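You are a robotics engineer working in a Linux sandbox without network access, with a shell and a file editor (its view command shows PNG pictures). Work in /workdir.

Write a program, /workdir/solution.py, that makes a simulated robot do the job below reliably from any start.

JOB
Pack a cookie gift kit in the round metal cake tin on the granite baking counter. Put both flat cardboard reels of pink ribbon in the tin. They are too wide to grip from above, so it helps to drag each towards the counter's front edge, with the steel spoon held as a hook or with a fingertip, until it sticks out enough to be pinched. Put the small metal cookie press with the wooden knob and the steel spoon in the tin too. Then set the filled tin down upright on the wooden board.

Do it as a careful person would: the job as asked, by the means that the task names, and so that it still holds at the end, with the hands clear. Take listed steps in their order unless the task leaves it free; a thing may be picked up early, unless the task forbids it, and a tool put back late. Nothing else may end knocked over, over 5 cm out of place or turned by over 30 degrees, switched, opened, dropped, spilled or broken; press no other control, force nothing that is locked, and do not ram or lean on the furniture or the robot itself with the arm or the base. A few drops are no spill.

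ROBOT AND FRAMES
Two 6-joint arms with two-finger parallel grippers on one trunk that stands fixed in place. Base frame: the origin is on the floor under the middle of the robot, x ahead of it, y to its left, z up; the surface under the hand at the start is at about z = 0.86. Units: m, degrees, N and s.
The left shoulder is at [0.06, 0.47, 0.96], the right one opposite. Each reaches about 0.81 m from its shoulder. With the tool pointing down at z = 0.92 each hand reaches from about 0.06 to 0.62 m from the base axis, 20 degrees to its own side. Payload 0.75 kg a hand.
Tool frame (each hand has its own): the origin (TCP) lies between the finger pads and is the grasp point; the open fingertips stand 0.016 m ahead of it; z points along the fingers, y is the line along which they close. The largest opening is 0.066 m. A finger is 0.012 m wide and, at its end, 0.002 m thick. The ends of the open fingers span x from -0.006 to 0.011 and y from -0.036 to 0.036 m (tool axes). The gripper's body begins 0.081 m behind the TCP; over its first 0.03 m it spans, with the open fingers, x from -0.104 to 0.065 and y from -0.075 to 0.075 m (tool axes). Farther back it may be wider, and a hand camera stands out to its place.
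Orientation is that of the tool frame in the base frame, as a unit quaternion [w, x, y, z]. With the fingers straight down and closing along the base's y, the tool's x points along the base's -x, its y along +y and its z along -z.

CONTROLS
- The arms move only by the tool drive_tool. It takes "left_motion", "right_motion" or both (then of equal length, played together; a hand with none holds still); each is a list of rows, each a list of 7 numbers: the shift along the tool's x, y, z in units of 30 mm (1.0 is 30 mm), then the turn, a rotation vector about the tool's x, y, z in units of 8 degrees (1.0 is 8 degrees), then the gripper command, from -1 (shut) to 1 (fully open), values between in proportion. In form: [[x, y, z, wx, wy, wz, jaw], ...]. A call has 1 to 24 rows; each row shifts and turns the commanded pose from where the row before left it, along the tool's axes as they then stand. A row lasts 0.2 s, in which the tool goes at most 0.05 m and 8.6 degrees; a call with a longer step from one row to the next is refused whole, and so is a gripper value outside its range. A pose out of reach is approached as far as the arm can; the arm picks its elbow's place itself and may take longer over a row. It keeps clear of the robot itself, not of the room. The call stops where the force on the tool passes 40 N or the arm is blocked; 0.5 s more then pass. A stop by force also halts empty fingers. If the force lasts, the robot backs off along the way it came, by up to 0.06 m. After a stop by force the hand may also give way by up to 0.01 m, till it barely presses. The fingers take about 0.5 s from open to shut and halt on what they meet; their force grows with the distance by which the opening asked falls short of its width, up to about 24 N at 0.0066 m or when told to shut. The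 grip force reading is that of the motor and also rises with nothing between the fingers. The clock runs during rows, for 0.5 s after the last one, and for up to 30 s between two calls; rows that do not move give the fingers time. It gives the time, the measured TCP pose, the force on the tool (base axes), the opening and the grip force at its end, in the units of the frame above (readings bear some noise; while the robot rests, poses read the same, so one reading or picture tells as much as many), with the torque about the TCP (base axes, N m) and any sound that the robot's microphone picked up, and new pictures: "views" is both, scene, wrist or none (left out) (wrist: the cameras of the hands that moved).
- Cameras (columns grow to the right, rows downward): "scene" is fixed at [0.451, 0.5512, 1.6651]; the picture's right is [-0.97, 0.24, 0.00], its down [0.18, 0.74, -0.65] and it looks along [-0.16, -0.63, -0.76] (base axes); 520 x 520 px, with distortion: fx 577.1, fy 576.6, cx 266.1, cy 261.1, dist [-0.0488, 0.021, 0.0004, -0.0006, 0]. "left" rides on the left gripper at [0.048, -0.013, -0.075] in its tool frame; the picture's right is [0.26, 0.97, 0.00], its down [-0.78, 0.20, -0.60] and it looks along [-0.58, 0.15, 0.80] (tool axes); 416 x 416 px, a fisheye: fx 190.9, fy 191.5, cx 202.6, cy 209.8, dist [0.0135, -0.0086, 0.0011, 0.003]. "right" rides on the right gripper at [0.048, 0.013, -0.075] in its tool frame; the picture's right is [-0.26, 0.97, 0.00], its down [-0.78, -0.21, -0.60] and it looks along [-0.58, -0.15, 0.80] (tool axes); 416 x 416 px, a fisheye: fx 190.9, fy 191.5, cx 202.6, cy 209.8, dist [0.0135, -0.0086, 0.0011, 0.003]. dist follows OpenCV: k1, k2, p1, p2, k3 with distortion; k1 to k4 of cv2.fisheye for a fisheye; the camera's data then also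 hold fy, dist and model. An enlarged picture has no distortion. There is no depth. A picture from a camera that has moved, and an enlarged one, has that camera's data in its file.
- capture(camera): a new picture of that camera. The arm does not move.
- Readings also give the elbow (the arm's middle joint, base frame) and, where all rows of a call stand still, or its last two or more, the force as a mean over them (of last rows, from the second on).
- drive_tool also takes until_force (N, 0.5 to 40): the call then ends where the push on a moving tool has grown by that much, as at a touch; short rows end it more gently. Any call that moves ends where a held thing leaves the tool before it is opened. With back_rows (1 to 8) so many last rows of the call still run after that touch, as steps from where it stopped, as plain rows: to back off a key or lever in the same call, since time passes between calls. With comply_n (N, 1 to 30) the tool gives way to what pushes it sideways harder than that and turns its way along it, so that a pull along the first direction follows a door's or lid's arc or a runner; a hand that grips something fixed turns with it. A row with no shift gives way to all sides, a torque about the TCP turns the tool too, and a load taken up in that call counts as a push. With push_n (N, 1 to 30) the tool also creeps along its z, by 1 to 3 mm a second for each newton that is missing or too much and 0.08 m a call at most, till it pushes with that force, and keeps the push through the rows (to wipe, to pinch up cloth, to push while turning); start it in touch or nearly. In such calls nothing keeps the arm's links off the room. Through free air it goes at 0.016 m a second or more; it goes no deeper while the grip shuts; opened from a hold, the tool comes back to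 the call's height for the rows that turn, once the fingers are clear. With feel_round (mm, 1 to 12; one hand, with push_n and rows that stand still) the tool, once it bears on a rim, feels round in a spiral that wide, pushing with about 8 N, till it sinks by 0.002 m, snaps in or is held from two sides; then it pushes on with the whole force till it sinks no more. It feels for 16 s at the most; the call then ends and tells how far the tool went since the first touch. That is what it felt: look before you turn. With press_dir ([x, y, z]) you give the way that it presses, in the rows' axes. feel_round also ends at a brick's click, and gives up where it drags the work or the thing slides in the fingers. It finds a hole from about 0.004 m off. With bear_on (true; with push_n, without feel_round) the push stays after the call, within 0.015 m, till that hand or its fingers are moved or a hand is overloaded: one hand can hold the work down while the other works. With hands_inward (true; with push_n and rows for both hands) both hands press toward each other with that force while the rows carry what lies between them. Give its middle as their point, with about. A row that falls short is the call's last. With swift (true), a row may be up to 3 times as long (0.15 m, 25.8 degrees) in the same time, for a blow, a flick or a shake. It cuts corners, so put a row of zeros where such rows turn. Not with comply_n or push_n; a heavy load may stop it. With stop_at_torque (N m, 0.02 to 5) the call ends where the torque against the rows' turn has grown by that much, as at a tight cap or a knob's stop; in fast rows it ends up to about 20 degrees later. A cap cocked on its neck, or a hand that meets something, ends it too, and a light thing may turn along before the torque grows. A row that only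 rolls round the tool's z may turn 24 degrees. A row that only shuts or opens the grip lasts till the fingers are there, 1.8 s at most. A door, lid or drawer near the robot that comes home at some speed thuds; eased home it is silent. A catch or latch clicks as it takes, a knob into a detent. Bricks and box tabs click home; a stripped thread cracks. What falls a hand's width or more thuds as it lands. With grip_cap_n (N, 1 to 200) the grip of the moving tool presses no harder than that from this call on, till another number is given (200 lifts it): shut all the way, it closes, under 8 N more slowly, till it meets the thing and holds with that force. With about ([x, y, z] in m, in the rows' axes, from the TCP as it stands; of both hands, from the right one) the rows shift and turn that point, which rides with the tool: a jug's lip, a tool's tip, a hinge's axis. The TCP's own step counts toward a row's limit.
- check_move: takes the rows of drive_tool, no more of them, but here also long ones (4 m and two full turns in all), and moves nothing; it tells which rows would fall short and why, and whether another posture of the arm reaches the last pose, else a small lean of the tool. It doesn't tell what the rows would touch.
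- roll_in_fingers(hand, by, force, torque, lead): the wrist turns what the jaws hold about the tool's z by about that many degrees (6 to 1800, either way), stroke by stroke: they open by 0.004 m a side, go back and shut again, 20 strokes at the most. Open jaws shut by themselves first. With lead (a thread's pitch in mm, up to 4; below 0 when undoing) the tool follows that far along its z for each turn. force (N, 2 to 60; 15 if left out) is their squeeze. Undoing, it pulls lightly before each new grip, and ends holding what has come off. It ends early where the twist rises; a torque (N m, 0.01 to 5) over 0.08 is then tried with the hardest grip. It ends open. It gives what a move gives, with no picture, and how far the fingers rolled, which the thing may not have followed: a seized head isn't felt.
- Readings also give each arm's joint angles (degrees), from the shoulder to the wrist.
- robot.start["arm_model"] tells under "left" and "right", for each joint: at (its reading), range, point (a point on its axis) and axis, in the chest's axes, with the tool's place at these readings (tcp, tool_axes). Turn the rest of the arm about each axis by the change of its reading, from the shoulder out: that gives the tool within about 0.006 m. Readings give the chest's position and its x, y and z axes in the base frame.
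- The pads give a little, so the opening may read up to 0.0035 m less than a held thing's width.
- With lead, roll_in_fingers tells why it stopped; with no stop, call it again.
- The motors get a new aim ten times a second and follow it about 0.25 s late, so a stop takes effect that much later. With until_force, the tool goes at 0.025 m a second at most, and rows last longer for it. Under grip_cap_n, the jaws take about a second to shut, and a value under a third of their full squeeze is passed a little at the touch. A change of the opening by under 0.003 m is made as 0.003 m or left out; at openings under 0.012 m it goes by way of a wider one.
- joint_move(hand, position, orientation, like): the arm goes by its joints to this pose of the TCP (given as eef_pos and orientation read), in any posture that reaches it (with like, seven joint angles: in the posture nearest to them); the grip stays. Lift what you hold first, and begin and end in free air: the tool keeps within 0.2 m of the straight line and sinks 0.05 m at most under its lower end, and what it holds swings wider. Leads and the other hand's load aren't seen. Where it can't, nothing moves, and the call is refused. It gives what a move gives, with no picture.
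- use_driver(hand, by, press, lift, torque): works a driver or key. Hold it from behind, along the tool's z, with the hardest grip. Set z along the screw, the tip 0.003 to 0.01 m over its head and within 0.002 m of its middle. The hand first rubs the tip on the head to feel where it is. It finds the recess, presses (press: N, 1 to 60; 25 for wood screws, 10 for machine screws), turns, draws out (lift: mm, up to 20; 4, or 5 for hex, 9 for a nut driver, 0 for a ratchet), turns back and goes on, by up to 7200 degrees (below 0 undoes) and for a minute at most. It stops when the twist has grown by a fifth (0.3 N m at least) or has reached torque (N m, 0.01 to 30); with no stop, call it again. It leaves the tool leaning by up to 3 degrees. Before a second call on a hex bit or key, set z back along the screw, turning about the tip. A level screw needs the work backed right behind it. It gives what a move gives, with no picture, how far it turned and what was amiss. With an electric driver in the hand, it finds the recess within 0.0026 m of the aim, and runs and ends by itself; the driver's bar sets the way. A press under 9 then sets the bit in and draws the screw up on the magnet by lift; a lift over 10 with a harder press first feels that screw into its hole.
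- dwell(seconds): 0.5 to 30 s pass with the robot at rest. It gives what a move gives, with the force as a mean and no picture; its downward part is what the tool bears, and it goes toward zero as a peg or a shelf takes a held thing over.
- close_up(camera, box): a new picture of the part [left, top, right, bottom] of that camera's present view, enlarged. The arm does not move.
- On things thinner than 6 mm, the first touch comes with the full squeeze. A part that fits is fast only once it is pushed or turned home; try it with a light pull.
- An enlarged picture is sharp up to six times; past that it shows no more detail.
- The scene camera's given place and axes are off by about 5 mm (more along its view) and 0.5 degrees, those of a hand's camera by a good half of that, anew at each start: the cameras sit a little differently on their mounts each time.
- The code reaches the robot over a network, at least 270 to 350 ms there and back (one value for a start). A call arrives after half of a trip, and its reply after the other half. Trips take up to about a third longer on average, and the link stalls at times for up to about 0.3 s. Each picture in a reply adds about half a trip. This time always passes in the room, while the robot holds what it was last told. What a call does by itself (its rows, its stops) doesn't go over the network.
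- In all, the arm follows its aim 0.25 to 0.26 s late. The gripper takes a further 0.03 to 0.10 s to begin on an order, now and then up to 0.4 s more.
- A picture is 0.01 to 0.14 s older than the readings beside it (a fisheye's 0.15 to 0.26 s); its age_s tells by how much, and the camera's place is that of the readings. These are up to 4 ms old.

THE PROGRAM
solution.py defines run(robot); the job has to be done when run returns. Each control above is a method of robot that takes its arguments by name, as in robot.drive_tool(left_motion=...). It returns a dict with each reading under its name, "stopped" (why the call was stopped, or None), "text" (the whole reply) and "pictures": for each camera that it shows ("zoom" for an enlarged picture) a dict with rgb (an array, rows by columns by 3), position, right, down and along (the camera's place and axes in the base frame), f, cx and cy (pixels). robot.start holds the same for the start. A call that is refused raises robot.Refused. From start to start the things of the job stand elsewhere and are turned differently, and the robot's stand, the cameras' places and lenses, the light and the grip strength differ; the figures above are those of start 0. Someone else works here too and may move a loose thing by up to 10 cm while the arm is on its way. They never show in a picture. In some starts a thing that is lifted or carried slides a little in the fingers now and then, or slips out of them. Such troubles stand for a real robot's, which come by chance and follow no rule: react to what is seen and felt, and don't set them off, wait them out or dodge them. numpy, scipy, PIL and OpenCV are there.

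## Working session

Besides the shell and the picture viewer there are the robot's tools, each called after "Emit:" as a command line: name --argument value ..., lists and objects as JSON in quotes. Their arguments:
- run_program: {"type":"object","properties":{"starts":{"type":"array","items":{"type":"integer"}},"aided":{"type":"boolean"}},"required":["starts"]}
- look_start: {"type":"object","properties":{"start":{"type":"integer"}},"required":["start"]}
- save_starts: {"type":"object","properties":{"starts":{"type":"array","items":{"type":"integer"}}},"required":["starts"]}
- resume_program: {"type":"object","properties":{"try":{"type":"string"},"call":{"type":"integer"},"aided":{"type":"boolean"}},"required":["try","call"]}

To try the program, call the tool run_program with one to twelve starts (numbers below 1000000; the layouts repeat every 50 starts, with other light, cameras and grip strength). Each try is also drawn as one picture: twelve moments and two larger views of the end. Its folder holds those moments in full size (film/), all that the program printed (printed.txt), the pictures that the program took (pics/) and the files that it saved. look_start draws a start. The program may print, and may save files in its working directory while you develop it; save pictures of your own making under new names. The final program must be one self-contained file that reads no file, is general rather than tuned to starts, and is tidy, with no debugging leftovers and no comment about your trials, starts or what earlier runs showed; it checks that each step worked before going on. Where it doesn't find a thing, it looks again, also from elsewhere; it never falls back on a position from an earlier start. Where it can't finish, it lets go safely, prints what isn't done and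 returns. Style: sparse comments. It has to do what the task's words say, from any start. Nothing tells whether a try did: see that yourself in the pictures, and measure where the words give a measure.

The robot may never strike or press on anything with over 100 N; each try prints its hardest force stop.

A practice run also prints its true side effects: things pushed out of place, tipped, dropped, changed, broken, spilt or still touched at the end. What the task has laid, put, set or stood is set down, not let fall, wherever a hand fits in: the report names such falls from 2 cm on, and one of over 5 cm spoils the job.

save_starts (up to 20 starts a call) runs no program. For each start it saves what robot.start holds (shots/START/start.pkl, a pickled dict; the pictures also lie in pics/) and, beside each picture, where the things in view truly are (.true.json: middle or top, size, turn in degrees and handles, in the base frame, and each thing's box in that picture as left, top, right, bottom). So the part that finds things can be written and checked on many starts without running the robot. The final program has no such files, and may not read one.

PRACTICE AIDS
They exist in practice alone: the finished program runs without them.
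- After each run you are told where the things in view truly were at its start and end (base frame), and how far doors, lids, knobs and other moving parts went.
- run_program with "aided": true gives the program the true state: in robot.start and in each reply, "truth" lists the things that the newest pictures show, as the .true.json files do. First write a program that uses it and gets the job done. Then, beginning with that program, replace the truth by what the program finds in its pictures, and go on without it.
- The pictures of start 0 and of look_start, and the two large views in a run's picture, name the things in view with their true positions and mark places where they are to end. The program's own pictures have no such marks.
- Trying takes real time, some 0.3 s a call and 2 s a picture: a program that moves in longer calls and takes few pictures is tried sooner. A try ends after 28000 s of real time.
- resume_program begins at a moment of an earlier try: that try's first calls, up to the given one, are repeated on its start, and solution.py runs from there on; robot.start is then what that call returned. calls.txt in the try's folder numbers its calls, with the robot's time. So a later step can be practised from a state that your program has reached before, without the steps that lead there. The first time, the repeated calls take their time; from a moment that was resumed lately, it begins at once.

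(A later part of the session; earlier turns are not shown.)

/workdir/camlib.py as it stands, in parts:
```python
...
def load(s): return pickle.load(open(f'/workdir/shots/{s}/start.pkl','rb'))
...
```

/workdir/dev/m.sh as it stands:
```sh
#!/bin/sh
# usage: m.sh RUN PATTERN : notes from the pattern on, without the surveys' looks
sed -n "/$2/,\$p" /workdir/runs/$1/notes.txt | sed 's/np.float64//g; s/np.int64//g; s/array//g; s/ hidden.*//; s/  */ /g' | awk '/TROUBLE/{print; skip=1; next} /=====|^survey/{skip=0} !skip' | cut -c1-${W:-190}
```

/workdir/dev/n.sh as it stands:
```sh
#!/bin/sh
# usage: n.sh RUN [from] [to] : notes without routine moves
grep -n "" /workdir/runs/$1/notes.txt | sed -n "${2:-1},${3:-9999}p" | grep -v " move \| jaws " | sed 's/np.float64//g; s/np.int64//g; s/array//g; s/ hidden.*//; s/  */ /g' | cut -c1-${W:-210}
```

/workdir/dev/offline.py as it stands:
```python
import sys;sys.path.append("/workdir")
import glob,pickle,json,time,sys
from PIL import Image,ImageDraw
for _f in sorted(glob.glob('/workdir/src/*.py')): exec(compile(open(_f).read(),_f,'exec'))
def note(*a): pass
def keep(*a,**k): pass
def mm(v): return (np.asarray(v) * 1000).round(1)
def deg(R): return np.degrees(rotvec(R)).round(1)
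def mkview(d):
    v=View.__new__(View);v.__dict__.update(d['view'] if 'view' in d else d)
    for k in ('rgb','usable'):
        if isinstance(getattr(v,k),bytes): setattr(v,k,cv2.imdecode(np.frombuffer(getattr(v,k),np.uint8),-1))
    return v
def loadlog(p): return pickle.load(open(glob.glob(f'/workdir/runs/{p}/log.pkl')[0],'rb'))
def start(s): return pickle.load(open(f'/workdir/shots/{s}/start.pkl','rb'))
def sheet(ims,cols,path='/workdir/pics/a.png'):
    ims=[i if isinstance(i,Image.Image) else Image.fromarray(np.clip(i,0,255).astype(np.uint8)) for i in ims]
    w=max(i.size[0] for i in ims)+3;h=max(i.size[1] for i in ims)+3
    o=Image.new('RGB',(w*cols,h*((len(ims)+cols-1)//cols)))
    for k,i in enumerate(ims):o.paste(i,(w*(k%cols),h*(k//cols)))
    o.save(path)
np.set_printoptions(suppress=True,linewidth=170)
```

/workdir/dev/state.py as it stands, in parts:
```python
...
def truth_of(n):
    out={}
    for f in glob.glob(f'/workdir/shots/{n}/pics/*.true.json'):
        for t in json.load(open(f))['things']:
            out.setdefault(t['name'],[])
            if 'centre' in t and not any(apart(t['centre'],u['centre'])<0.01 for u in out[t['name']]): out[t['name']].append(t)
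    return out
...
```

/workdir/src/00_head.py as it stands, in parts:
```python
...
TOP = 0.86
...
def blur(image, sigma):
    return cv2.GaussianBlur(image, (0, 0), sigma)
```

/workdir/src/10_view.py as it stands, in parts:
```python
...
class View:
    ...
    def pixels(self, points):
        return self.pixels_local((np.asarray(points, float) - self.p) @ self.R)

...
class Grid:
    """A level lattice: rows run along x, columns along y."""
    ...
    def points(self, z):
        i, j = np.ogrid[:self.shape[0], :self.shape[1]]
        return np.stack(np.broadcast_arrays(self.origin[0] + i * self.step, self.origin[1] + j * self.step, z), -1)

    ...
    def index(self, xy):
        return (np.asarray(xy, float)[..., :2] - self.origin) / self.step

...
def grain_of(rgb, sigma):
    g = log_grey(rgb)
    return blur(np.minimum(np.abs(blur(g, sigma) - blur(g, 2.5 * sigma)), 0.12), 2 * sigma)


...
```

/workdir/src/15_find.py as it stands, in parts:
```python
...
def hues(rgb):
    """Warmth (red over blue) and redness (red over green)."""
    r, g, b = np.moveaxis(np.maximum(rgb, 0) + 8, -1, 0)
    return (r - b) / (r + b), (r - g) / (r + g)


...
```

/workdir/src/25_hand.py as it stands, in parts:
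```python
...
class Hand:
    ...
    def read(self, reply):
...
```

Emit:
run_program --starts '[20,21,22,23,24,25,26,27]' --aided true

```text
start 20: the program ran to its end; ended at 477 s after 221 calls; force stops 0; side effects: none; picture: runs/017_start20/film.png
truly, at the start (base frame, m): ribbon reel middle [0.284, -0.137, 0.871], turned -38.0 degrees; round cake tin middle [0.48, -0.18, 0.89], turned 90.0 degrees; ribbon reel middle [0.256, -0.243, 0.871], turned -104.0 degrees; star cookie press middle [0.423, -0.031, 0.88], turned 176.0 degrees; table spoon middle [0.247, 0.023, 0.863], turned -82.0 degrees; wooden spice board middle [0.45, 0.11, 0.866], turned -180.0 degrees; dish of apricot glaze middle [0.37, -0.42, 0.873], turned 90.0 degrees; stand mixer bowl middle [0.49, 0.28, 0.954], turned -90.0 degrees; stand mixer whisk middle [0.49, 0.3, 0.947], turned to 0.0 degrees (shut 0.0, open 360.0); stand mixer tilt head middle [0.548, 0.3, 1.15], turned to -0.0 degrees (shut 0.0, open 55.0); kitchen scale tare button middle [0.604, -0.075, 0.879], slid to -0.0 (shut 0.0, open 0.002); plain layer gateau middle [0.65, -0.38, 0.978], turned 90.0 degrees; stand mixer speed dial middle [0.64, 0.244, 1.01], turned to 0.0 degrees (shut 0.0, open 120.0); baking counter second drawer middle [0.408, -0.31, 0.716], slid to 0.0 (shut 0.0, open 0.38); icing turntable plate middle [0.65, -0.38, 0.946], turned to 0.0 degrees (shut 0.0, open 360.0); pastry brush middle [0.37, -0.55, 0.866], turned 180.0 degrees
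truly, at the end (base frame, m): ribbon reel middle [0.389, 0.127, 0.886], turned 62.0 degrees; round cake tin middle [0.421, 0.097, 0.902], turned 148.0 degrees; ribbon reel middle [0.463, 0.106, 0.886], turned -19.0 degrees; star cookie press middle [0.429, 0.053, 0.895], turned 105.0 degrees; table spoon middle [0.448, 0.089, 0.921], turned 149.0 degrees; wooden spice board middle [0.45, 0.11, 0.866], turned -180.0 degrees; dish of apricot glaze middle [0.37, -0.42, 0.873], turned 90.0 degrees; stand mixer whisk middle [0.49, 0.3, 0.947], turned to 0.0 degrees (shut 0.0, open 360.0); stand mixer bowl middle [0.49, 0.28, 0.954], turned -90.0 degrees; pastry brush middle [0.37, -0.55, 0.866], turned 180.0 degrees; stand mixer tilt head middle [0.548, 0.3, 1.15], turned to -0.0 degrees (shut 0.0, open 55.0)
truly, parts that move: stand mixer whisk turns from 0 (shut) to 360 (open) degrees: 0 at the start, 0 to 0 on the way, 0 at the end; stand mixer tilt head turns from 0 (shut) to 55 (open) degrees: -0 at the start, -0 to -0 on the way, -0 at the end; kitchen scale tare button slides from 0 (shut) to 2 (open) mm: -0 at the start, -0 to -0 on the way, -0 at the end; stand mixer speed dial turns from 0 (shut) to 120 (open) degrees: 0 at the start, 0 to 0 on the way, 0 at the end; baking counter second drawer slides from 0 (shut) to 380 (open) mm: 0 at the start, 0 to 0 on the way, 0 at the end; icing turntable plate turns from 0 (shut) to 360 (open) degrees: 0 at the start, 0 to 0 on the way, 0 at the end; baking counter first drawer slides from 0 (shut) to 380 (open) mm: 0 at the start, 0 to 0 on the way, 0 at the end
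the press has moved
the spoon has moved
Done.

start 21: the program ran to its end; ended at 430 s after 201 calls; force stops 0; side effects: none; picture: runs/017_start21/film.png
truly, at the start (base frame, m): ribbon reel middle [0.267, -0.087, 0.871], turned -21.0 degrees; round cake tin middle [0.466, -0.218, 0.89], turned 171.0 degrees; ribbon reel middle [0.312, -0.266, 0.871], turned -10.0 degrees; star cookie press middle [0.393, -0.03, 0.88], turned 90.0 degrees; table spoon middle [0.248, 0.114, 0.863], turned 87.0 degrees; wooden spice board middle [0.45, 0.11, 0.866], turned -180.0 degrees; stand mixer bowl middle [0.49, 0.28, 0.954], turned -90.0 degrees; dish of apricot glaze middle [0.37, -0.42, 0.873], turned 90.0 degrees; stand mixer whisk middle [0.49, 0.3, 0.947], turned to 0.0 degrees (shut 0.0, open 360.0); stand mixer tilt head middle [0.548, 0.3, 1.15], turned to -0.0 degrees (shut 0.0, open 55.0); kitchen scale tare button middle [0.604, -0.075, 0.879], slid to -0.0 (shut 0.0, open 0.002); stand mixer speed dial middle [0.64, 0.244, 1.01], turned to 0.0 degrees (shut 0.0, open 120.0); stand mixer middle [0.538, 0.3, 0.977], turned -90.0 degrees; plain layer gateau middle [0.65, -0.38, 0.978], turned 90.0 degrees; baking counter second drawer middle [0.408, -0.31, 0.716], slid to 0.0 (shut 0.0, open 0.38); icing turntable plate middle [0.65, -0.38, 0.946], turned to 0.0 degrees (shut 0.0, open 360.0)
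truly, at the end (base frame, m): ribbon reel middle [0.475, 0.104, 0.886], turned 65.0 degrees; round cake tin middle [0.431, 0.1, 0.902], turned -128.0 degrees; ribbon reel middle [0.405, 0.134, 0.886], turned 102.0 degrees; star cookie press middle [0.42, 0.063, 0.895], turned 135.0 degrees; table spoon middle [0.47, 0.08, 0.923], turned 149.0 degrees; wooden spice board middle [0.45, 0.11, 0.866], turned -180.0 degrees; dish of apricot glaze middle [0.37, -0.42, 0.873], turned 90.0 degrees; stand mixer whisk middle [0.49, 0.3, 0.947], turned to 0.0 degrees (shut 0.0, open 360.0); stand mixer bowl middle [0.49, 0.28, 0.954], turned -90.0 degrees; stand mixer tilt head middle [0.548, 0.3, 1.15], turned to -0.0 degrees (shut 0.0, open 55.0)
truly, parts that move: stand mixer whisk turns from 0 (shut) to 360 (open) degrees: 0 at the start, 0 to 0 on the way, 0 at the end; stand mixer tilt head turns from 0 (shut) to 55 (open) degrees: -0 at the start, -0 to -0 on the way, -0 at the end; kitchen scale tare button slides from 0 (shut) to 2 (open) mm: -0 at the start, -0 to -0 on the way, -0 at the end; stand mixer speed dial turns from 0 (shut) to 120 (open) degrees: 0 at the start, 0 to 0 on the way, 0 at the end; baking counter second drawer slides from 0 (shut) to 380 (open) mm: 0 at the start, 0 to 0 on the way, 0 at the end; icing turntable plate turns from 0 (shut) to 360 (open) degrees: 0 at the start, 0 to 0 on the way, 0 at the end; baking counter first drawer slides from 0 (shut) to 380 (open) mm: 0 at the start, 0 to 0 on the way, 0 at the end
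Done.

start 22: the program ran to its end; ended at 433 s after 210 calls; force stops 3, the hardest at 40 N; side effects: none; picture: runs/017_start22/film.png
truly, at the start (base frame, m): ribbon reel middle [0.285, -0.049, 0.871], turned 113.0 degrees; round cake tin middle [0.48, -0.08, 0.89], turned 90.0 degrees; ribbon reel middle [0.338, -0.166, 0.871], turned 96.0 degrees; star cookie press middle [0.412, 0.083, 0.88], turned -81.0 degrees; table spoon middle [0.259, 0.21, 0.863], turned -71.0 degrees; wooden spice board middle [0.45, 0.21, 0.866], turned -180.0 degrees; dish of apricot glaze middle [0.37, -0.32, 0.873], turned 90.0 degrees; stand mixer bowl middle [0.49, 0.38, 0.954], turned -90.0 degrees; stand mixer whisk middle [0.49, 0.4, 0.947], turned to 0.0 degrees (shut 0.0, open 360.0); kitchen scale tare button middle [0.604, 0.025, 0.879], slid to -0.0 (shut 0.0, open 0.002); stand mixer tilt head middle [0.548, 0.4, 1.15], turned to -0.0 degrees (shut 0.0, open 55.0); baking counter second drawer middle [0.408, -0.21, 0.716], slid to 0.0 (shut 0.0, open 0.38); plain layer gateau middle [0.65, -0.28, 0.978], turned 90.0 degrees; pastry brush middle [0.37, -0.45, 0.866], turned 180.0 degrees
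truly, at the end (base frame, m): ribbon reel middle [0.47, 0.216, 0.886], turned 175.0 degrees; round cake tin middle [0.43, 0.198, 0.902], turned 120.0 degrees; ribbon reel middle [0.401, 0.23, 0.886], turned 152.0 degrees; star cookie press middle [0.435, 0.161, 0.895], turned -152.0 degrees; table spoon middle [0.462, 0.232, 0.922], turned -173.0 degrees; wooden spice board middle [0.45, 0.21, 0.866], turned 180.0 degrees; dish of apricot glaze middle [0.37, -0.32, 0.873], turned 90.0 degrees; pastry brush middle [0.37, -0.45, 0.866], turned 180.0 degrees; stand mixer bowl middle [0.49, 0.38, 0.954], turned -90.0 degrees; stand mixer whisk middle [0.49, 0.4, 0.947], turned to 0.0 degrees (shut 0.0, open 360.0)
truly, parts that move: stand mixer whisk turns from 0 (shut) to 360 (open) degrees: 0 at the start, 0 to 0 on the way, 0 at the end; kitchen scale tare button slides from 0 (shut) to 2 (open) mm: -0 at the start, -0 to -0 on the way, -0 at the end; stand mixer tilt head turns from 0 (shut) to 55 (open) degrees: -0 at the start, -0 to -0 on the way, -0 at the end; baking counter second drawer slides from 0 (shut) to 380 (open) mm: 0 at the start, 0 to 0 on the way, 0 at the end; stand mixer speed dial turns from 0 (shut) to 120 (open) degrees: 0 at the start, 0 to 0 on the way, 0 at the end; baking counter first drawer slides from 0 (shut) to 380 (open) mm: 0 at the start, 0 to 0 on the way, 0 at the end; icing turntable plate turns from 0 (shut) to 360 (open) degrees: 0 at the start, 0 to 0 on the way, 0 at the end; tart shell iron lid turns from 0 (shut) to 100 (open) degrees: -0 at the start, -0 to -0 on the way, -0 at the end
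Done.

start 23: the program ran to its end; ended at 470 s after 207 calls; force stops 0; side effects: none; picture: runs/017_start23/film.png
truly, at the start (base frame, m): ribbon reel middle [0.287, -0.018, 0.871], turned -20.0 degrees; round cake tin middle [0.48, -0.13, 0.89], turned 90.0 degrees; ribbon reel middle [0.333, -0.145, 0.871], turned 83.0 degrees; star cookie press middle [0.393, 0.02, 0.88], turned 90.0 degrees; table spoon middle [0.3, 0.07, 0.863], turned 180.0 degrees; wooden spice board middle [0.45, 0.16, 0.866], turned -180.0 degrees; dish of apricot glaze middle [0.37, -0.37, 0.873], turned 90.0 degrees; stand mixer bowl middle [0.49, 0.33, 0.954], turned -90.0 degrees; stand mixer whisk middle [0.49, 0.35, 0.947], turned to 0.0 degrees (shut 0.0, open 360.0); stand mixer tilt head middle [0.548, 0.35, 1.15], turned to -0.0 degrees (shut 0.0, open 55.0); kitchen scale tare button middle [0.604, -0.025, 0.879], slid to -0.0 (shut 0.0, open 0.002); plain layer gateau middle [0.65, -0.33, 0.978], turned 90.0 degrees; icing turntable plate middle [0.65, -0.33, 0.946], turned to 0.0 degrees (shut 0.0, open 360.0); baking counter second drawer middle [0.408, -0.26, 0.716], slid to 0.0 (shut 0.0, open 0.38); pastry brush middle [0.37, -0.5, 0.866], turned 180.0 degrees; stand mixer speed dial middle [0.64, 0.294, 1.01], turned to 0.0 degrees (shut 0.0, open 120.0)
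truly, at the end (base frame, m): ribbon reel middle [0.471, 0.159, 0.886], turned 72.0 degrees; round cake tin middle [0.43, 0.146, 0.902], turned 149.0 degrees; ribbon reel middle [0.399, 0.178, 0.886], turned -166.0 degrees; star cookie press middle [0.41, 0.104, 0.895], turned -87.0 degrees; table spoon middle [0.452, 0.138, 0.92], turned 151.0 degrees; wooden spice board middle [0.45, 0.16, 0.866], turned 180.0 degrees; dish of apricot glaze middle [0.37, -0.37, 0.873], turned 90.0 degrees; pastry brush middle [0.37, -0.5, 0.866], turned 180.0 degrees; stand mixer bowl middle [0.49, 0.33, 0.954], turned -90.0 degrees; stand mixer whisk middle [0.49, 0.35, 0.947], turned to 0.0 degrees (shut 0.0, open 360.0)
truly, parts that move: stand mixer whisk turns from 0 (shut) to 360 (open) degrees: 0 at the start, 0 to 0 on the way, 0 at the end; stand mixer tilt head turns from 0 (shut) to 55 (open) degrees: -0 at the start, -0 to -0 on the way, -0 at the end; kitchen scale tare button slides from 0 (shut) to 2 (open) mm: -0 at the start, -0 to -0 on the way, -0 at the end; icing turntable plate turns from 0 (shut) to 360 (open) degrees: 0 at the start, 0 to 0 on the way, 0 at the end; baking counter second drawer slides from 0 (shut) to 380 (open) mm: 0 at the start, 0 to 0 on the way, 0 at the end; stand mixer speed dial turns from 0 (shut) to 120 (open) degrees: 0 at the start, 0 to 0 on the way, 0 at the end; baking counter first drawer slides from 0 (shut) to 380 (open) mm: 0 at the start, 0 to 0 on the way, 0 at the end; tart shell iron lid turns from 0 (shut) to 100 (open) degrees: -0 at the start, -0 to -0 on the way, -0 at the end
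Done.

start 24: the program ran to its end; ended at 435 s after 205 calls; force stops 0; side effects: none; picture: runs/017_start24/film.png
truly, at the start (base frame, m): ribbon reel middle [0.29, -0.077, 0.871], turned 115.0 degrees; round cake tin middle [0.468, -0.163, 0.89], turned -174.0 degrees; ribbon reel middle [0.3, -0.229, 0.871], turned -71.0 degrees; star cookie press middle [0.393, 0.02, 0.88], turned 90.0 degrees; table spoon middle [0.3, 0.07, 0.863], turned 180.0 degrees; wooden spice board middle [0.45, 0.16, 0.866], turned -180.0 degrees; dish of apricot glaze middle [0.37, -0.37, 0.873], turned 90.0 degrees; stand mixer bowl middle [0.49, 0.33, 0.954], turned -90.0 degrees; stand mixer whisk middle [0.49, 0.35, 0.947], turned to 0.0 degrees (shut 0.0, open 360.0); stand mixer tilt head middle [0.548, 0.35, 1.15], turned to -0.0 degrees (shut 0.0, open 55.0); kitchen scale tare button middle [0.604, -0.025, 0.879], slid to -0.0 (shut 0.0, open 0.002); plain layer gateau middle [0.65, -0.33, 0.978], turned 90.0 degrees; icing turntable plate middle [0.65, -0.33, 0.946], turned to 0.0 degrees (shut 0.0, open 360.0); baking counter second drawer middle [0.408, -0.26, 0.716], slid to 0.0 (shut 0.0, open 0.38); pastry brush middle [0.37, -0.5, 0.866], turned 180.0 degrees; stand mixer speed dial middle [0.64, 0.294, 1.01], turned to 0.0 degrees (shut 0.0, open 120.0)
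truly, at the end (base frame, m): ribbon reel middle [0.467, 0.146, 0.886], turned 160.0 degrees; round cake tin middle [0.424, 0.149, 0.902], turned -147.0 degrees; ribbon reel middle [0.403, 0.189, 0.886], turned 1.0 degrees; star cookie press middle [0.39, 0.12, 0.895], turned -121.0 degrees; table spoon middle [0.468, 0.159, 0.923], turned 167.0 degrees; wooden spice board middle [0.45, 0.16, 0.866], turned -180.0 degrees; dish of apricot glaze middle [0.37, -0.37, 0.873], turned 90.0 degrees; pastry brush middle [0.37, -0.5, 0.866], turned 180.0 degrees; stand mixer bowl middle [0.49, 0.33, 0.954], turned -90.0 degrees
truly, parts that move: stand mixer whisk turns from 0 (shut) to 360 (open) degrees: 0 at the start, 0 to 0 on the way, 0 at the end; stand mixer tilt head turns from 0 (shut) to 55 (open) degrees: -0 at the start, -0 to -0 on the way, -0 at the end; kitchen scale tare button slides from 0 (shut) to 2 (open) mm: -0 at the start, -0 to -0 on the way, -0 at the end; icing turntable plate turns from 0 (shut) to 360 (open) degrees: 0 at the start, -2.2 to 0 on the way, -2.1 at the end; baking counter second drawer slides from 0 (shut) to 380 (open) mm: 0 at the start, 0 to 0 on the way, 0 at the end; stand mixer speed dial turns from 0 (shut) to 120 (open) degrees: 0 at the start, 0 to 0 on the way, 0 at the end; baking counter first drawer slides from 0 (shut) to 380 (open) mm: 0 at the start, 0 to 0 on the way, 0 at the end; tart shell iron lid turns from 0 (shut) to 100 (open) degrees: -0 at the start, -0 to -0 on the way, -0 at the end
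Done.

start 25: the program ran to its end; ended at 388 s after 186 calls; force stops 0; side effects: none; picture: runs/017_start25/film.png
truly, at the start (base frame, m): ribbon reel middle [0.259, -0.045, 0.871], turned -154.0 degrees; round cake tin middle [0.48, -0.08, 0.89], turned 90.0 degrees; ribbon reel middle [0.274, -0.162, 0.871], turned 21.0 degrees; star cookie press middle [0.393, 0.07, 0.88], turned 90.0 degrees; table spoon middle [0.299, 0.12, 0.863], turned -180.0 degrees; wooden spice board middle [0.45, 0.21, 0.866], turned -180.0 degrees; dish of apricot glaze middle [0.37, -0.32, 0.873], turned 90.0 degrees; stand mixer bowl middle [0.49, 0.381, 0.954], turned -90.0 degrees; stand mixer whisk middle [0.49, 0.4, 0.947], turned to 0.0 degrees (shut 0.0, open 360.0); stand mixer tilt head middle [0.547, 0.4, 1.15], turned to -0.0 degrees (shut 0.0, open 55.0); pastry brush middle [0.37, -0.45, 0.866], turned -180.0 degrees; baking counter second drawer middle [0.408, -0.21, 0.716], slid to 0.0 (shut 0.0, open 0.38); plain layer gateau middle [0.65, -0.28, 0.978], turned 90.0 degrees; stand mixer speed dial middle [0.64, 0.344, 1.01], turned to 0.0 degrees (shut 0.0, open 120.0); icing turntable plate middle [0.65, -0.28, 0.946], turned to 0.0 degrees (shut 0.0, open 360.0)
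truly, at the end (base frame, m): ribbon reel middle [0.466, 0.187, 0.886], turned -97.0 degrees; round cake tin middle [0.424, 0.196, 0.902], turned 116.0 degrees; ribbon reel middle [0.415, 0.241, 0.886], turned 86.0 degrees; star cookie press middle [0.38, 0.175, 0.895], turned -135.0 degrees; table spoon middle [0.446, 0.215, 0.917], turned 166.0 degrees; wooden spice board middle [0.45, 0.21, 0.866], turned -180.0 degrees; dish of apricot glaze middle [0.37, -0.32, 0.873], turned 90.0 degrees; pastry brush middle [0.37, -0.45, 0.866], turned -180.0 degrees; stand mixer bowl middle [0.49, 0.381, 0.954], turned -90.0 degrees; stand mixer whisk middle [0.49, 0.4, 0.947], turned to 0.0 degrees (shut 0.0, open 360.0); cookie dough round middle [0.322, -0.569, 0.867], turned -88.0 degrees
truly, parts that move: stand mixer whisk turns from 0 (shut) to 360 (open) degrees: 0 at the start, 0 to 0 on the way, 0 at the end; stand mixer tilt head turns from 0 (shut) to 55 (open) degrees: -0 at the start, -0 to -0 on the way, -0 at the end; baking counter second drawer slides from 0 (shut) to 380 (open) mm: 0 at the start, 0 to 0 on the way, 0 at the end; stand mixer speed dial turns from 0 (shut) to 120 (open) degrees: 0 at the start, 0 to 0 on the way, 0 at the end; icing turntable plate turns from 0 (shut) to 360 (open) degrees: 0 at the start, 0 to 0 on the way, 0 at the end; baking counter first drawer slides from 0 (shut) to 380 (open) mm: 0 at the start, 0 to 0 on the way, 0 at the end; kitchen scale tare button slides from 0 (shut) to 2 (open) mm: -0 at the start, -0 to -0 on the way, -0 at the end; tart shell iron lid turns from 0 (shut) to 100 (open) degrees: -0 at the start, -0 to -0 on the way, -0 at the end
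Done.

start 26: the program ran to its end; ended at 499 s after 231 calls; force stops 0; side effects: none; picture: runs/017_start26/film.png
truly, at the start (base frame, m): ribbon reel middle [0.38, -0.02, 0.871], turned 90.0 degrees; round cake tin middle [0.53, -0.08, 0.89], turned 90.0 degrees; ribbon reel middle [0.336, -0.122, 0.871], turned -19.0 degrees; star cookie press middle [0.474, 0.053, 0.88], turned -165.0 degrees; table spoon middle [0.316, 0.134, 0.863], turned -107.0 degrees; wooden spice board middle [0.5, 0.21, 0.866], turned -180.0 degrees; dish of apricot glaze middle [0.42, -0.32, 0.873], turned 90.0 degrees; stand mixer bowl middle [0.54, 0.38, 0.954], turned -90.0 degrees; stand mixer tilt head middle [0.598, 0.4, 1.15], turned to -0.0 degrees (shut 0.0, open 55.0); stand mixer whisk middle [0.54, 0.4, 0.947], turned to 0.0 degrees (shut 0.0, open 360.0)
truly, at the end (base frame, m): ribbon reel middle [0.431, 0.203, 0.886], turned -129.0 degrees; round cake tin middle [0.474, 0.193, 0.902], turned -179.0 degrees; ribbon reel middle [0.504, 0.217, 0.886], turned 88.0 degrees; star cookie press middle [0.491, 0.145, 0.895], turned 26.0 degrees; table spoon middle [0.502, 0.223, 0.923], turned -159.0 degrees; wooden spice board middle [0.5, 0.21, 0.866], turned -180.0 degrees; dish of apricot glaze middle [0.42, -0.32, 0.873], turned 90.0 degrees; pastry brush middle [0.42, -0.45, 0.866], turned 180.0 degrees
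truly, parts that move: stand mixer tilt head turns from 0 (shut) to 55 (open) degrees: -0 at the start, -0 to -0 on the way, -0 at the end; stand mixer whisk turns from 0 (shut) to 360 (open) degrees: 0 at the start, 0 to 0 on the way, 0 at the end; kitchen scale tare button slides from 0 (shut) to 2 (open) mm: -0 at the start, -0 to -0 on the way, -0 at the end; baking counter first drawer slides from 0 (shut) to 380 (open) mm: 0 at the start, 0 to 0 on the way, 0 at the end; stand mixer speed dial turns from 0 (shut) to 120 (open) degrees: 0 at the start, 0 to 0 on the way, 0 at the end; icing turntable plate turns from 0 (shut) to 360 (open) degrees: 0 at the start, 0 to 0 on the way, 0 at the end; baking counter second drawer slides from 0 (shut) to 380 (open) mm: 0 at the start, 0 to 0 on the way, 0 at the end; tart shell iron lid turns from 0 (shut) to 100 (open) degrees: -0 at the start, -0 to -0 on the way, -0 at the end
the spoon has moved
the spoon has moved
the spoon has moved
the spoon has moved
the spoon has moved
the board does not show under the tin
Done.

start 27: the program ran to its end; ended at 514 s after 235 calls; force stops 0; side effects: none; picture: runs/017_start27/film.png
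truly, at the start (base frame, m): ribbon reel middle [0.375, -0.083, 0.871], turned 134.0 degrees; round cake tin middle [0.53, -0.13, 0.89], turned 90.0 degrees; ribbon reel middle [0.356, -0.201, 0.871], turned -86.0 degrees; star cookie press middle [0.483, 0.005, 0.88], turned 115.0 degrees; table spoon middle [0.308, 0.116, 0.863], turned 87.0 degrees; wooden spice board middle [0.5, 0.16, 0.866], turned -180.0 degrees; dish of apricot glaze middle [0.42, -0.37, 0.873], turned 90.0 degrees; stand mixer bowl middle [0.54, 0.33, 0.954], turned -90.0 degrees; stand mixer whisk middle [0.54, 0.35, 0.947], turned to 0.0 degrees (shut 0.0, open 360.0); stand mixer tilt head middle [0.598, 0.35, 1.15], turned to -0.0 degrees (shut 0.0, open 55.0); pastry brush middle [0.42, -0.5, 0.866], turned 180.0 degrees; kitchen scale tare button middle [0.654, -0.025, 0.879], slid to -0.0 (shut 0.0, open 0.002)
truly, at the end (base frame, m): ribbon reel middle [0.465, 0.104, 0.886], turned 160.0 degrees; round cake tin middle [0.469, 0.147, 0.902], turned 118.0 degrees; ribbon reel middle [0.436, 0.172, 0.886], turned -37.0 degrees; star cookie press middle [0.509, 0.179, 0.895], turned 135.0 degrees; table spoon middle [0.472, 0.121, 0.92], turned 119.0 degrees; wooden spice board middle [0.5, 0.16, 0.866], turned -180.0 degrees; dish of apricot glaze middle [0.42, -0.37, 0.873], turned 90.0 degrees
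truly, parts that move: stand mixer whisk turns from 0 (shut) to 360 (open) degrees: 0 at the start, 0 to 0 on the way, 0 at the end; stand mixer tilt head turns from 0 (shut) to 55 (open) degrees: -0 at the start, -0 to -0 on the way, -0 at the end; kitchen scale tare button slides from 0 (shut) to 2 (open) mm: -0 at the start, -0 to -0 on the way, -0 at the end; baking counter first drawer slides from 0 (shut) to 380 (open) mm: 0 at the start, 0 to 0 on the way, 0 at the end; stand mixer speed dial turns from 0 (shut) to 120 (open) degrees: 0 at the start, 0 to 0 on the way, 0 at the end; icing turntable plate turns from 0 (shut) to 360 (open) degrees: 0 at the start, 0 to 0 on the way, 0 at the end; baking counter second drawer slides from 0 (shut) to 380 (open) mm: 0 at the start, 0 to 0 on the way, 0 at the end; tart shell iron lid turns from 0 (shut) to 100 (open) degrees: -0 at the start, -0 to -0 on the way, -0 at the end
the reel is not to be seen
Done.
```

```bash
cd /workdir && python3 - <<'EOF'
exec(open('/workdir/dev/offline.py').read())
L=loadlog('017_start24')
for k,d in enumerate(L):
    for t in d.get('truth') or []:
        if 'turntable plate' in t['name']: print(k,d['hand'],d['pose'][0].round(3),{a:b for a,b in t.items() if a not in('name','box')} if k<6 else [b for a,b in t.items() if a not in('name','box','centre','size')]); 
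EOF
echo; W=150 sh dev/m.sh 017_start22 "=====" | grep -B3 -A1 "STOPPED" | cut -c1-130; echo; W=150 sh dev/n.sh 017_start26 | grep "seen spoon\|MOVED\|board\|spoon left\|spoon right" | cut -c1-120
```

```text
3 right [ 0.365 -0.302  1.085] {'centre': [0.65, -0.33, 0.946], 'moves': 'turns', 'axis': [0.0, 0.0, 1.0], 'pivot': [0.65, -0.33, 0.94], 'now': 0.0, 'shut_open': [0.0, 360.0]}
4 right [ 0.47  -0.181  1.059] {'centre': [0.65, -0.33, 0.946], 'moves': 'turns', 'axis': [0.0, 0.0, 1.0], 'pivot': [0.65, -0.33, 0.94], 'now': 0.0, 'shut_open': [0.0, 360.0]}
5 right [ 0.34  -0.079  1.078] {'centre': [0.65, -0.33, 0.946], 'moves': 'turns', 'axis': [0.0, 0.0, 1.0], 'pivot': [0.65, -0.33, 0.94], 'now': 0.0, 'shut_open': [0.0, 360.0]}
7 right [ 0.31  -0.081  0.953] ['turns', [0.0, 0.0, 1.0], [0.65, -0.33, 0.94], 0.0, [0.0, 360.0]]
11 right [ 0.478 -0.162  1.01 ] ['turns', [0.0, 0.0, 1.0], [0.65, -0.33, 0.94], 0.0, [0.0, 360.0]]
12 right [ 0.46  -0.141  1.018] ['turns', [0.0, 0.0, 1.0], [0.65, -0.33, 0.94], 0.0, [0.0, 360.0]]
13 right [ 0.32  -0.232  0.96 ] ['turns', [0.0, 0.0, 1.0], [0.65, -0.33, 0.94], 0.0, [0.0, 360.0]]
14 right [ 0.255 -0.234  0.958] ['turns', [0.0, 0.0, 1.0], [0.65, -0.33, 0.94], 0.0, [0.0, 360.0]]
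15 right [ 0.492 -0.157  0.956] ['turns', [0.0, 0.0, 1.0], [0.65, -0.33, 0.94], 0.0, [0.0, 360.0]]
16 right [ 0.505 -0.198  0.965] ['turns', [0.0, 0.0, 1.0], [0.65, -0.33, 0.94], 0.0, [0.0, 360.0]]
18 right [ 0.219 -0.234  0.93 ] ['turns', [0.0, 0.0, 1.0], [0.65, -0.33, 0.94], 0.0, [0.0, 360.0]]
19 right [ 0.457 -0.135  1.011] ['turns', [0.0, 0.0, 1.0], [0.65, -0.33, 0.94], 0.0, [0.0, 360.0]]
20 right [ 0.433 -0.113  1.019] ['turns', [0.0, 0.0, 1.0], [0.65, -0.33, 0.94], 0.0, [0.0, 360.0]]
21 right [ 0.459 -0.134  0.96 ] ['turns', [0.0, 0.0, 1.0], [0.65, -0.33, 0.94], 0.0, [0.0, 360.0]]
22 right [ 0.494 -0.124  0.959] ['turns', [0.0, 0.0, 1.0], [0.65, -0.33, 0.94], 0.0, [0.0, 360.0]]
23 right [ 0.512 -0.195  0.955] ['turns', [0.0, 0.0, 1.0], [0.65, -0.33, 0.94], 0.0, [0.0, 360.0]]
24 right [ 0.523 -0.19   0.957] ['turns', [0.0, 0.0, 1.0], [0.65, -0.33, 0.94], 0.0, [0.0, 360.0]]
27 right [ 0.445 -0.183  0.974] ['turns', [0.0, 0.0, 1.0], [0.65, -0.33, 0.94], 0.0, [0.0, 360.0]]
28 right [ 0.425 -0.151  1.013] ['turns', [0.0, 0.0, 1.0], [0.65, -0.33, 0.94], 0.0, [0.0, 360.0]]
31 right [ 0.5   -0.158  0.987] ['turns', [0.0, 0.0, 1.0], [0.65, -0.33, 0.94], 0.0, [0.0, 360.0]]
32 right [ 0.488 -0.185  1.034] ['turns', [0.0, 0.0, 1.0], [0.65, -0.33, 0.94], -2.1, [0.0, 360.0]]
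34 right [ 0.467 -0.19   1.007] ['turns', [0.0, 0.0, 1.0], [0.65, -0.33, 0.94], -2.1, [0.0, 360.0]]
35 right [ 0.418 -0.22   0.959] ['turns', [0.0, 0.0, 1.0], [0.65, -0.33, 0.94], -2.1, [0.0, 360.0]]
36 right [ 0.412 -0.221  0.925] ['turns', [0.0, 0.0, 1.0], [0.65, -0.33, 0.94], -2.1, [0.0, 360.0]]
37 right [ 0.416 -0.089  1.009] ['turns', [0.0, 0.0, 1.0], [0.65, -0.33, 0.94], -2.1, [0.0, 360.0]]
39 left [ 0.385 -0.031  1.028] ['turns', [0.0, 0.0, 1.0], [0.65, -0.33, 0.94], -2.1, [0.0, 360.0]]
40 left [0.39  0.012 0.963] ['turns', [0.0, 0.0, 1.0], [0.65, -0.33, 0.94], -2.1, [0.0, 360.0]]
41 left [0.385 0.018 0.936] ['turns', [0.0, 0.0, 1.0], [0.65, -0.33, 0.94], -2.1, [0.0, 360.0]]

press down left 18 8.6 None None
press down right 26 8.6 ((([ 0.46070111, -0.13184648]), (0.00371198975020761)), -60.31161446612379) 5.7
press right 26
right STOPPED stopped in row 3 (right hand): the force on the tool passed its limit at 40 N (the readings are from after the stop)
right move [0.3919 0.0577 0.9485] err [ 111.5 -133.6 14. ] [-8.3 8.7 5.8] F [-24.3 -24.9 -9.1] w 0.0657 0.0
right STOPPED stopped in row 4 (right hand): the force on the tool passed its limit at 40 N (the readings are from after the stop)
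right move [0.3919 0.0577 0.9485] err [ 94.4 -113.6 6.6] [-7.4 7.8 4.3] F [-21.2 -22.1 -8.2] w 0.0657 0.0
--
 seen reel [ 0.4657 -0.0498] 0 0.3 gone 1.1
 seen reel [ 0.5214 -0.0943] 0 0.27 gone 1.6
right move [ 0.4605 -0.1315 0.9656] err [ 1.4 0.2 -2.5] [-0.4 0.2 -0.3] F [14.9 18.5 1.6] w 0.0172 32.8
right STOPPED stopped in row 1 (right hand): the force on the tool passed its limit at 40 N (the readings are from after the stop)
right move [ 0.4605 -0.1315 0.9656] err [ 1.1 -0.3 -4.3] [-0.4 0.1 0. ] F [-3.2 -2.9 -1.8] w 0.0172 33.2

19:survey [-0.006 0.279] [('tin', ([ 0.5386, -0.0821]), 0.15, 0), ('board', ([0.506, 0.205]), 1.5, 0), ('press', ([0.480
69: seen board [0.5075 0.202 ] 1 1.45 gone 3.3
91: seen spoon [0.3226 0.1256] -108 1.54 gone 1.0
152: seen board [0.5045 0.2 ] 0 1.46 gone 3.6
246:spoon left (0.018, -22, 180) 22
250: seen spoon [0.3156 0.1081] -112 1.59 gone 18.8
251:MOVED the spoon has moved
254:spoon left (0.018, -22, 180) 22
259: seen spoon [0.3226 0.1277] -106 1.93 gone 20.8
260:MOVED the spoon has moved
263:spoon left (0.018, -22, 180) 22
268: seen spoon [0.3262 0.1444] -107 1.8 gone 17.0
269:MOVED the spoon has moved
272:spoon left (0.018, -22, 180) 22
275: seen spoon [0.3216 0.1239] -106 1.76 gone 21.0
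276:MOVED the spoon has moved
279:spoon left (0.018, -22, 180) 22
282: seen spoon [0.3156 0.1081] -111 1.57 gone 16.9
283:MOVED the spoon has moved
286:spoon left (0.018, -22, 180) 22
289: seen spoon [0.318 0.1134] -110 1.47 gone 5.9
318:===== the tin on the board
321: seen board [0.508 0.207] 0 1.52 gone 7.8
349: board shows 57 0 0 634
363: board shows 63 0 158 1642
364:TROUBLE the board does not show under the tin
380: board shows 57 0 0 831
381: board shows 0 0 18 942
382: board shows 44 0 68 1126
383: board shows 0 0 6 12
384: board shows 0 0 8 245
385: board shows 17 0 0 729
389:survey [-0.006 0.279] [('tin', ([0.4813, 0.1914]), 0.12, 0), ('board', ([0.508, 0.207]), 1.52, 0), ('press', ([0.437
```

```bash
cd /workdir && W=160 sh dev/m.sh 017_start24 "spoon right" | head -24; grep -n "look" runs/017_start26/notes.txt | sed -n '34,44p' | cut -c1-60;  python3 - <<'EOF'
exec(open('/workdir/dev/offline.py').read())
L=loadlog('017_start24'); h=[d for d in L if d['tag']=='clutter'][0]['height']
g=Grid(0.1,0.8,-0.6,0.5,0.01)
print('y    '+''.join('%3d'%round(100*(-0.6+0.01*j)) for j in range(18,50,1)))
for i in range(36,56): print('%.2f '%(0.1+0.01*i)+''.join('%3d'%h[i,j] for j in range(18,50,1)))
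for k in (31,32): print(L[k]['pose'][1].round(2),[ (t['centre'],t.get('yaw'),t.get('tilt')) for t in L[k]['truth'] if 'spoon' in t['name']])
EOF
```

```text
spoon right (0.018, -22, 0) 22
right move [0.2477 0.0672 0.9479] err [-0.4 0.9 2. ] [ 0.1 -0.9 0.1] F [ -6.1 -30.2 -5.6] w 0.0658 0.1
right look 29 159 pos [0.2469 0.0699 0.9517] surprise [-0.4 0.8 1.2] [ 0.1 -0.2 -0.2]
 seen spoon [0.2965 0.0659] -178 1.4 gone 8.0
right jaws 0.026 w 0.0258 0.1 pos [0.2469 0.0702 0.9519] F [ -4.2 -18.4 -2.1]
right move [0.2634 0.0645 0.8895] err [ 0.2 -0.4 1.8] [-0.2 -0.1 -0.3] F [0.5 5.5 6.5] w 0.0258 0.1
right move [0.2698 0.0648 0.8747] err [-1.7 0.8 2.9] [-0.1 -0.2 0.1] F [-4.2 -3.5 9. ] w 0.0252 0.0
right move [0.2698 0.0648 0.8717] err [-1.8 1.8 5.9] [ 0.3 -0.4 0.5] F [ 1.8 18. 16.7] w 0.0267 2.5
right jaws 0 w 0.0052 33.2 pos [0.2697 0.0654 0.8775] F [-1. 5.2 12.9]
right move [0.2698 0.0648 0.8987] err [ -0.8 -0.8 -10.4] [-0.9 0.1 0.2] F [-1. -2. -9.3] w 0.0052 33.0
right look 30 198 pos [0.2691 0.0648 0.8893] surprise [ 0.1 0.5 -0.6] [ 0.1 -0.1 0.1]
spoon down right (0.018, -22, 0) 15.3 15.3 [-0.63 0.75 -0.23]
right move [ 0.5 -0.1615 0.9891] err [ 0.1 3.8 -1.1] [0.4 0.3 0.8] F [-20. -22.9 -7.2] w 0.0052 33.3
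right look 31 176 pos [ 0.5003 -0.158 0.9869] surprise [-0.3 0. -1.4] [-0.4 -0.2 -0.2]
 seen tin [ 0.4826 -0.1642] 0 0.16 gone 0.5
right move [ 0.5 -0.1615 0.9791] err [ 0.9 -1.8 -4.8] [-0.4 0.5 -0.4] F [22.1 26.5 2.3] w 0.0052 32.7
right move [ 0.5 -0.1615 0.9791] err [ 0.7 -1.6 -1.7] [-0.1 -0. -0.1] F [14. 14.4 -1.6] w 0.0052 33.4
right move [ 0.5 -0.1615 0.9791] err [-0.2 0.9 -0.5] [ 0. -0.1 0.2] F [-13.7 -16.3 -7.7] w 0.0052 32.6
right move [ 0.5 -0.1615 0.9261] err [0.3 2.1 9. ] [ 0.4 -0.7 -0. ] F [2.4 4.6 6.6] w 0.0055 33.1
right move [ 0.5 -0.1615 0.9261] err [-0.3 -0.2 0.7] [ 0.3 -0.1 0.1] F [2.6 5.5 7.3] w 0.0055 32.8
right move [ 0.5 -0.1615 0.9151] err [1.5 0.2 9.6] [-0.1 -0.9 0.6] F [ 4.5 7.8 15.2] w 0.0055 33.2
right jaws 0.022 w 0.0215 0.1 pos [ 0.4998 -0.1625 0.9112] F [-9.2 -9.2 0.7]
right move [ 0.5 -0.1615 0.9891] err [ 0.7 -1.1 -7.4] [-0.7 0.9 -0.2] F [ 4. 5.3 -5.9] w 0.0215 0.0
right jaws 0.066 w 0.0658 0.1 pos [ 0.5009 -0.163 0.9843] F [-5.4 -5.2 -3. ]
256:left look 34 161 pos [0.2985 0.0602 0.9504] surprise [ 0
258:left look 35 168 pos [0.3208 0.1393 1.0258] surprise [0.
265:left look 36 168 pos [0.3085 0.0775 0.9492] surprise [-0
267:left look 37 169 pos [0.3283 0.1586 1.0246] surprise [0.
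274:left look 38 179 pos [0.3141 0.0947 0.9505] surprise [-0
281:left look 39 165 pos [0.3074 0.0741 0.9487] surprise [-0
288:left look 40 148 pos [0.2976 0.0609 0.9497] surprise [-0
296:left look 41 195 pos [0.3114 0.0951 0.8998] surprise [ 0
299:left look 42 100 pos [ 0.4028 -0.0846  0.9906] surprise 
312:left look 43 126 pos [ 0.3862 -0.0044  1.0468] surprise 
320:left look 44 102 pos [0.4578 0.1704 1.0338] surprise [ 1
y    -42-41-40-39-38-37-36-35-34-33-32-31-30-29-28-27-26-25-24-23-22-21-20-19-18-17-16-15-14-13-12-11
0.46   0  0  0  0  0  0  0  0  0  0  0  0  0  0  0  0  0  0  0  0  0  0  0  0  0  0  0  0  0  0  0  0
0.47   0  0  0  0  0  0  0  0  0  0  0  0  0  0  0  0  0  0  0  0  0  0  0  0  0  0  0  0  0  0  0  0
0.48   0  0  0  0  0  0  0  0  0  0  0  0  0  0  0  0  0  0  0  0  0  0  0  0  0  0  0  0  0  0  0  0
0.49   0  0  0  0  0  0  0  0  0  0  0  0  0  0  0  0  0  0  0  0  0  0  0  0  0  0  0  0  0  0  0  0
0.50   0  0  0  0  0  0  0  0  0  0  0  0  0  0  0  0  0  0  0  0  0  0  0  0  0  0  0  0  0  0  0  0
0.51   0  0  0  0  0  0  0  0  0  0  0  0  0  0  0  0  0  0  0  0  0  0  0  0  0  0  0  0  0  0  0  0
0.52   0  0  0  0  0  0  0  0  0  0  0  0  0  0  0  0  0  0  0  0  0  0  0  0  0  0  0  0  0  0  0  0
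0.53   0  0  0  0  0  0  0  0  0  0  0  0  0  0  0  0  0  0  0  0  0  0  0  0  0  0  0  0  0  0  0  0
0.54   0  0  0  0  0  0  0  0  0  0  0  0  0  0  0  0  0  0  0  0  0  0  0  0  0  0  0  0  0  0  0  0
0.55   0  0  0  0  0  0  0  0  0  0  0  0  0  0  0  0  0  0  0  0  0  0  0  0  0  0  0  0  0  0  0  0
0.56   0  0  0  0  0  0  0  0  0  0  0  0  0  0  0  0  0  0  0  0  0  0  0  0  0  0  0  0  0  0  0  0
0.57   0  0  0  0  0  0  0  0  0  0  0  0  0  0  0  0  0  0  0  0  0  0  0  0  0  0  0  0  0  0  0  0
0.58   0  0  0  0  0  0  0  0  0  0  0  0  0  0  0  0  0  0  0  0  0  0  0  0  0  0  0  0  0  0  0  0
0.59   0  0  0  0  0  0  0  0  0 46 46 46 46 46 46  0  0  0  0  0  0  0  2  2  2  2  2  0  0  0  0  0
0.60   0  0  0  0  0  0  0  0 46 46 46 46 46 46 46  0  0  0  0  0  0  0  2  2  2  2  2  0  0  0  0  0
0.61  46 46 46 46 46 46 46 46 46 46 46 46 46 46 46  0  0  0  0  0  0  0  2  2  2  2  2  0  0  0  0  0
0.62  46 46 46 46 46 46 46 46 46 46 46 46 46 46 46  0  0  0  0  0  0  0  2  2  2  2  2  0  0  0  0  0
0.63  46 46 46 46 46 46 46 46 46 46 46 46 46 46 46 46  2  2  2  2  2  2  2  2  2  2  2  0  0  0  0  0
0.64  46 46 46 46 46 46 46 46 46 46 46 46 46 46 46 46 46 46  2  2  2  2  0  0  0  0  0  0  0  0  0  0
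0.65  46 46 46 46 46 46 46 46 46 46 46 46 46 46 46 46 46 46 46  2  2  2  0  0  0  0  0  0  0  0  0  0
[[ 0.53 -0.76  0.37]
 [-0.62 -0.65 -0.44]
 [ 0.57  0.   -0.82]] [([0.52, -0.185, 0.981], 130.0, 12)]
[[ 0.87 -0.49  0.07]
 [-0.5  -0.85  0.15]
 [-0.02 -0.16 -0.99]] [([0.517, -0.184, 0.923], 131.0, 22)]
```

```bash
cd /workdir && python3 - <<'EOF'
exec(open('/workdir/dev/state.py').read())
seen={}
for n in (24,13,0):
  for f in glob.glob(f'/workdir/shots/{n}/pics/*.true.json'):
    for t in json.load(open(f))['things']:
        if 'size' in t and t['name'] not in seen: seen[t['name']]=(n,t.get('centre'),t['size'])
for k,v in seen.items(): print(k,v)
L=loadlog('017_start24'); views=[mkview(d) for d in L[:6]]
g=Grid(0.2,0.8,-0.6,0.5,0.005)
ims=[]
for level in (0.02,0.06,0.09,0.12,0.16):
    free=np.zeros(g.shape,int); n=np.zeros(g.shape,int)
    for view in views:
        rgb = view.rgb * view.balance
        grain = grain_of(rgb, 0.7) * cv2.erode(view.usable, np.ones((5, 5)))
        bare = (grain > 0.5 * np.percentile(grain[grain > 0], 80)) & (np.abs(hues(blur(rgb, 2))[0]) < 0.12)
        bare = cv2.dilate(cv2.erode(bare.astype(np.uint8), np.ones((15, 15))), np.ones((11, 11)))
        uv = view.pixels(g.points(TOP + level)).astype(np.float32)
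        free+=cv2.remap(bare, uv[..., 0], uv[..., 1], cv2.INTER_NEAREST) > 0
        n+=cv2.remap(view.usable, uv[..., 0], uv[..., 1], cv2.INTER_NEAREST) > 0
    im=np.where((free>0)[...,None],[255,255,255],np.dstack([n*40,n*0,n*0+60])).astype(np.uint8)
    im=cv2.resize(im,None,fx=2,fy=2,interpolation=0)
    for c,r,col in (((0.665,-0.33),0.12,(0,255,0)),((0.482,-0.164),0.09,(0,200,255)),((0.5,0.33),0.1,(0,255,0))):
        i,j=g.index(c)*2; cv2.circle(im,(int(j),int(i)),int(r/0.0025),col,1)
    for v in views:
        i,j=g.index(v.p)*2; cv2.circle(im,(int(j),int(i)),3,(0,0,255),-1)
    ims.append(im[::-1,::-1])
ims.append(cv2.resize(views[4].rgb,(240,240)))
sheet(ims,3)
EOF
```

```text
ribbon reel (24, [0.29, -0.077, 0.871], [0.072, 0.068, 0.022])
round cake tin (24, [0.468, -0.163, 0.89], [0.171, 0.18, 0.06])
star cookie press (24, [0.393, 0.02, 0.88], [0.057, 0.054, 0.04])
table spoon (24, [0.3, 0.07, 0.863], [0.19, 0.04, 0.006])
wooden spice board (24, [0.45, 0.16, 0.866], [0.23, 0.14, 0.012])
dish of apricot glaze (24, [0.37, -0.37, 0.873], [0.086, 0.09, 0.026])
stand mixer bowl (24, [0.49, 0.33, 0.954], [0.21, 0.18, 0.135])
plain layer gateau (24, [0.65, -0.33, 0.978], [0.155, 0.155, 0.052])
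pastry brush (24, [0.37, -0.5, 0.866], [0.206, 0.036, 0.011])
stand mixer (13, [0.538, 0.35, 0.977], [0.19, 0.275, 0.235])
```

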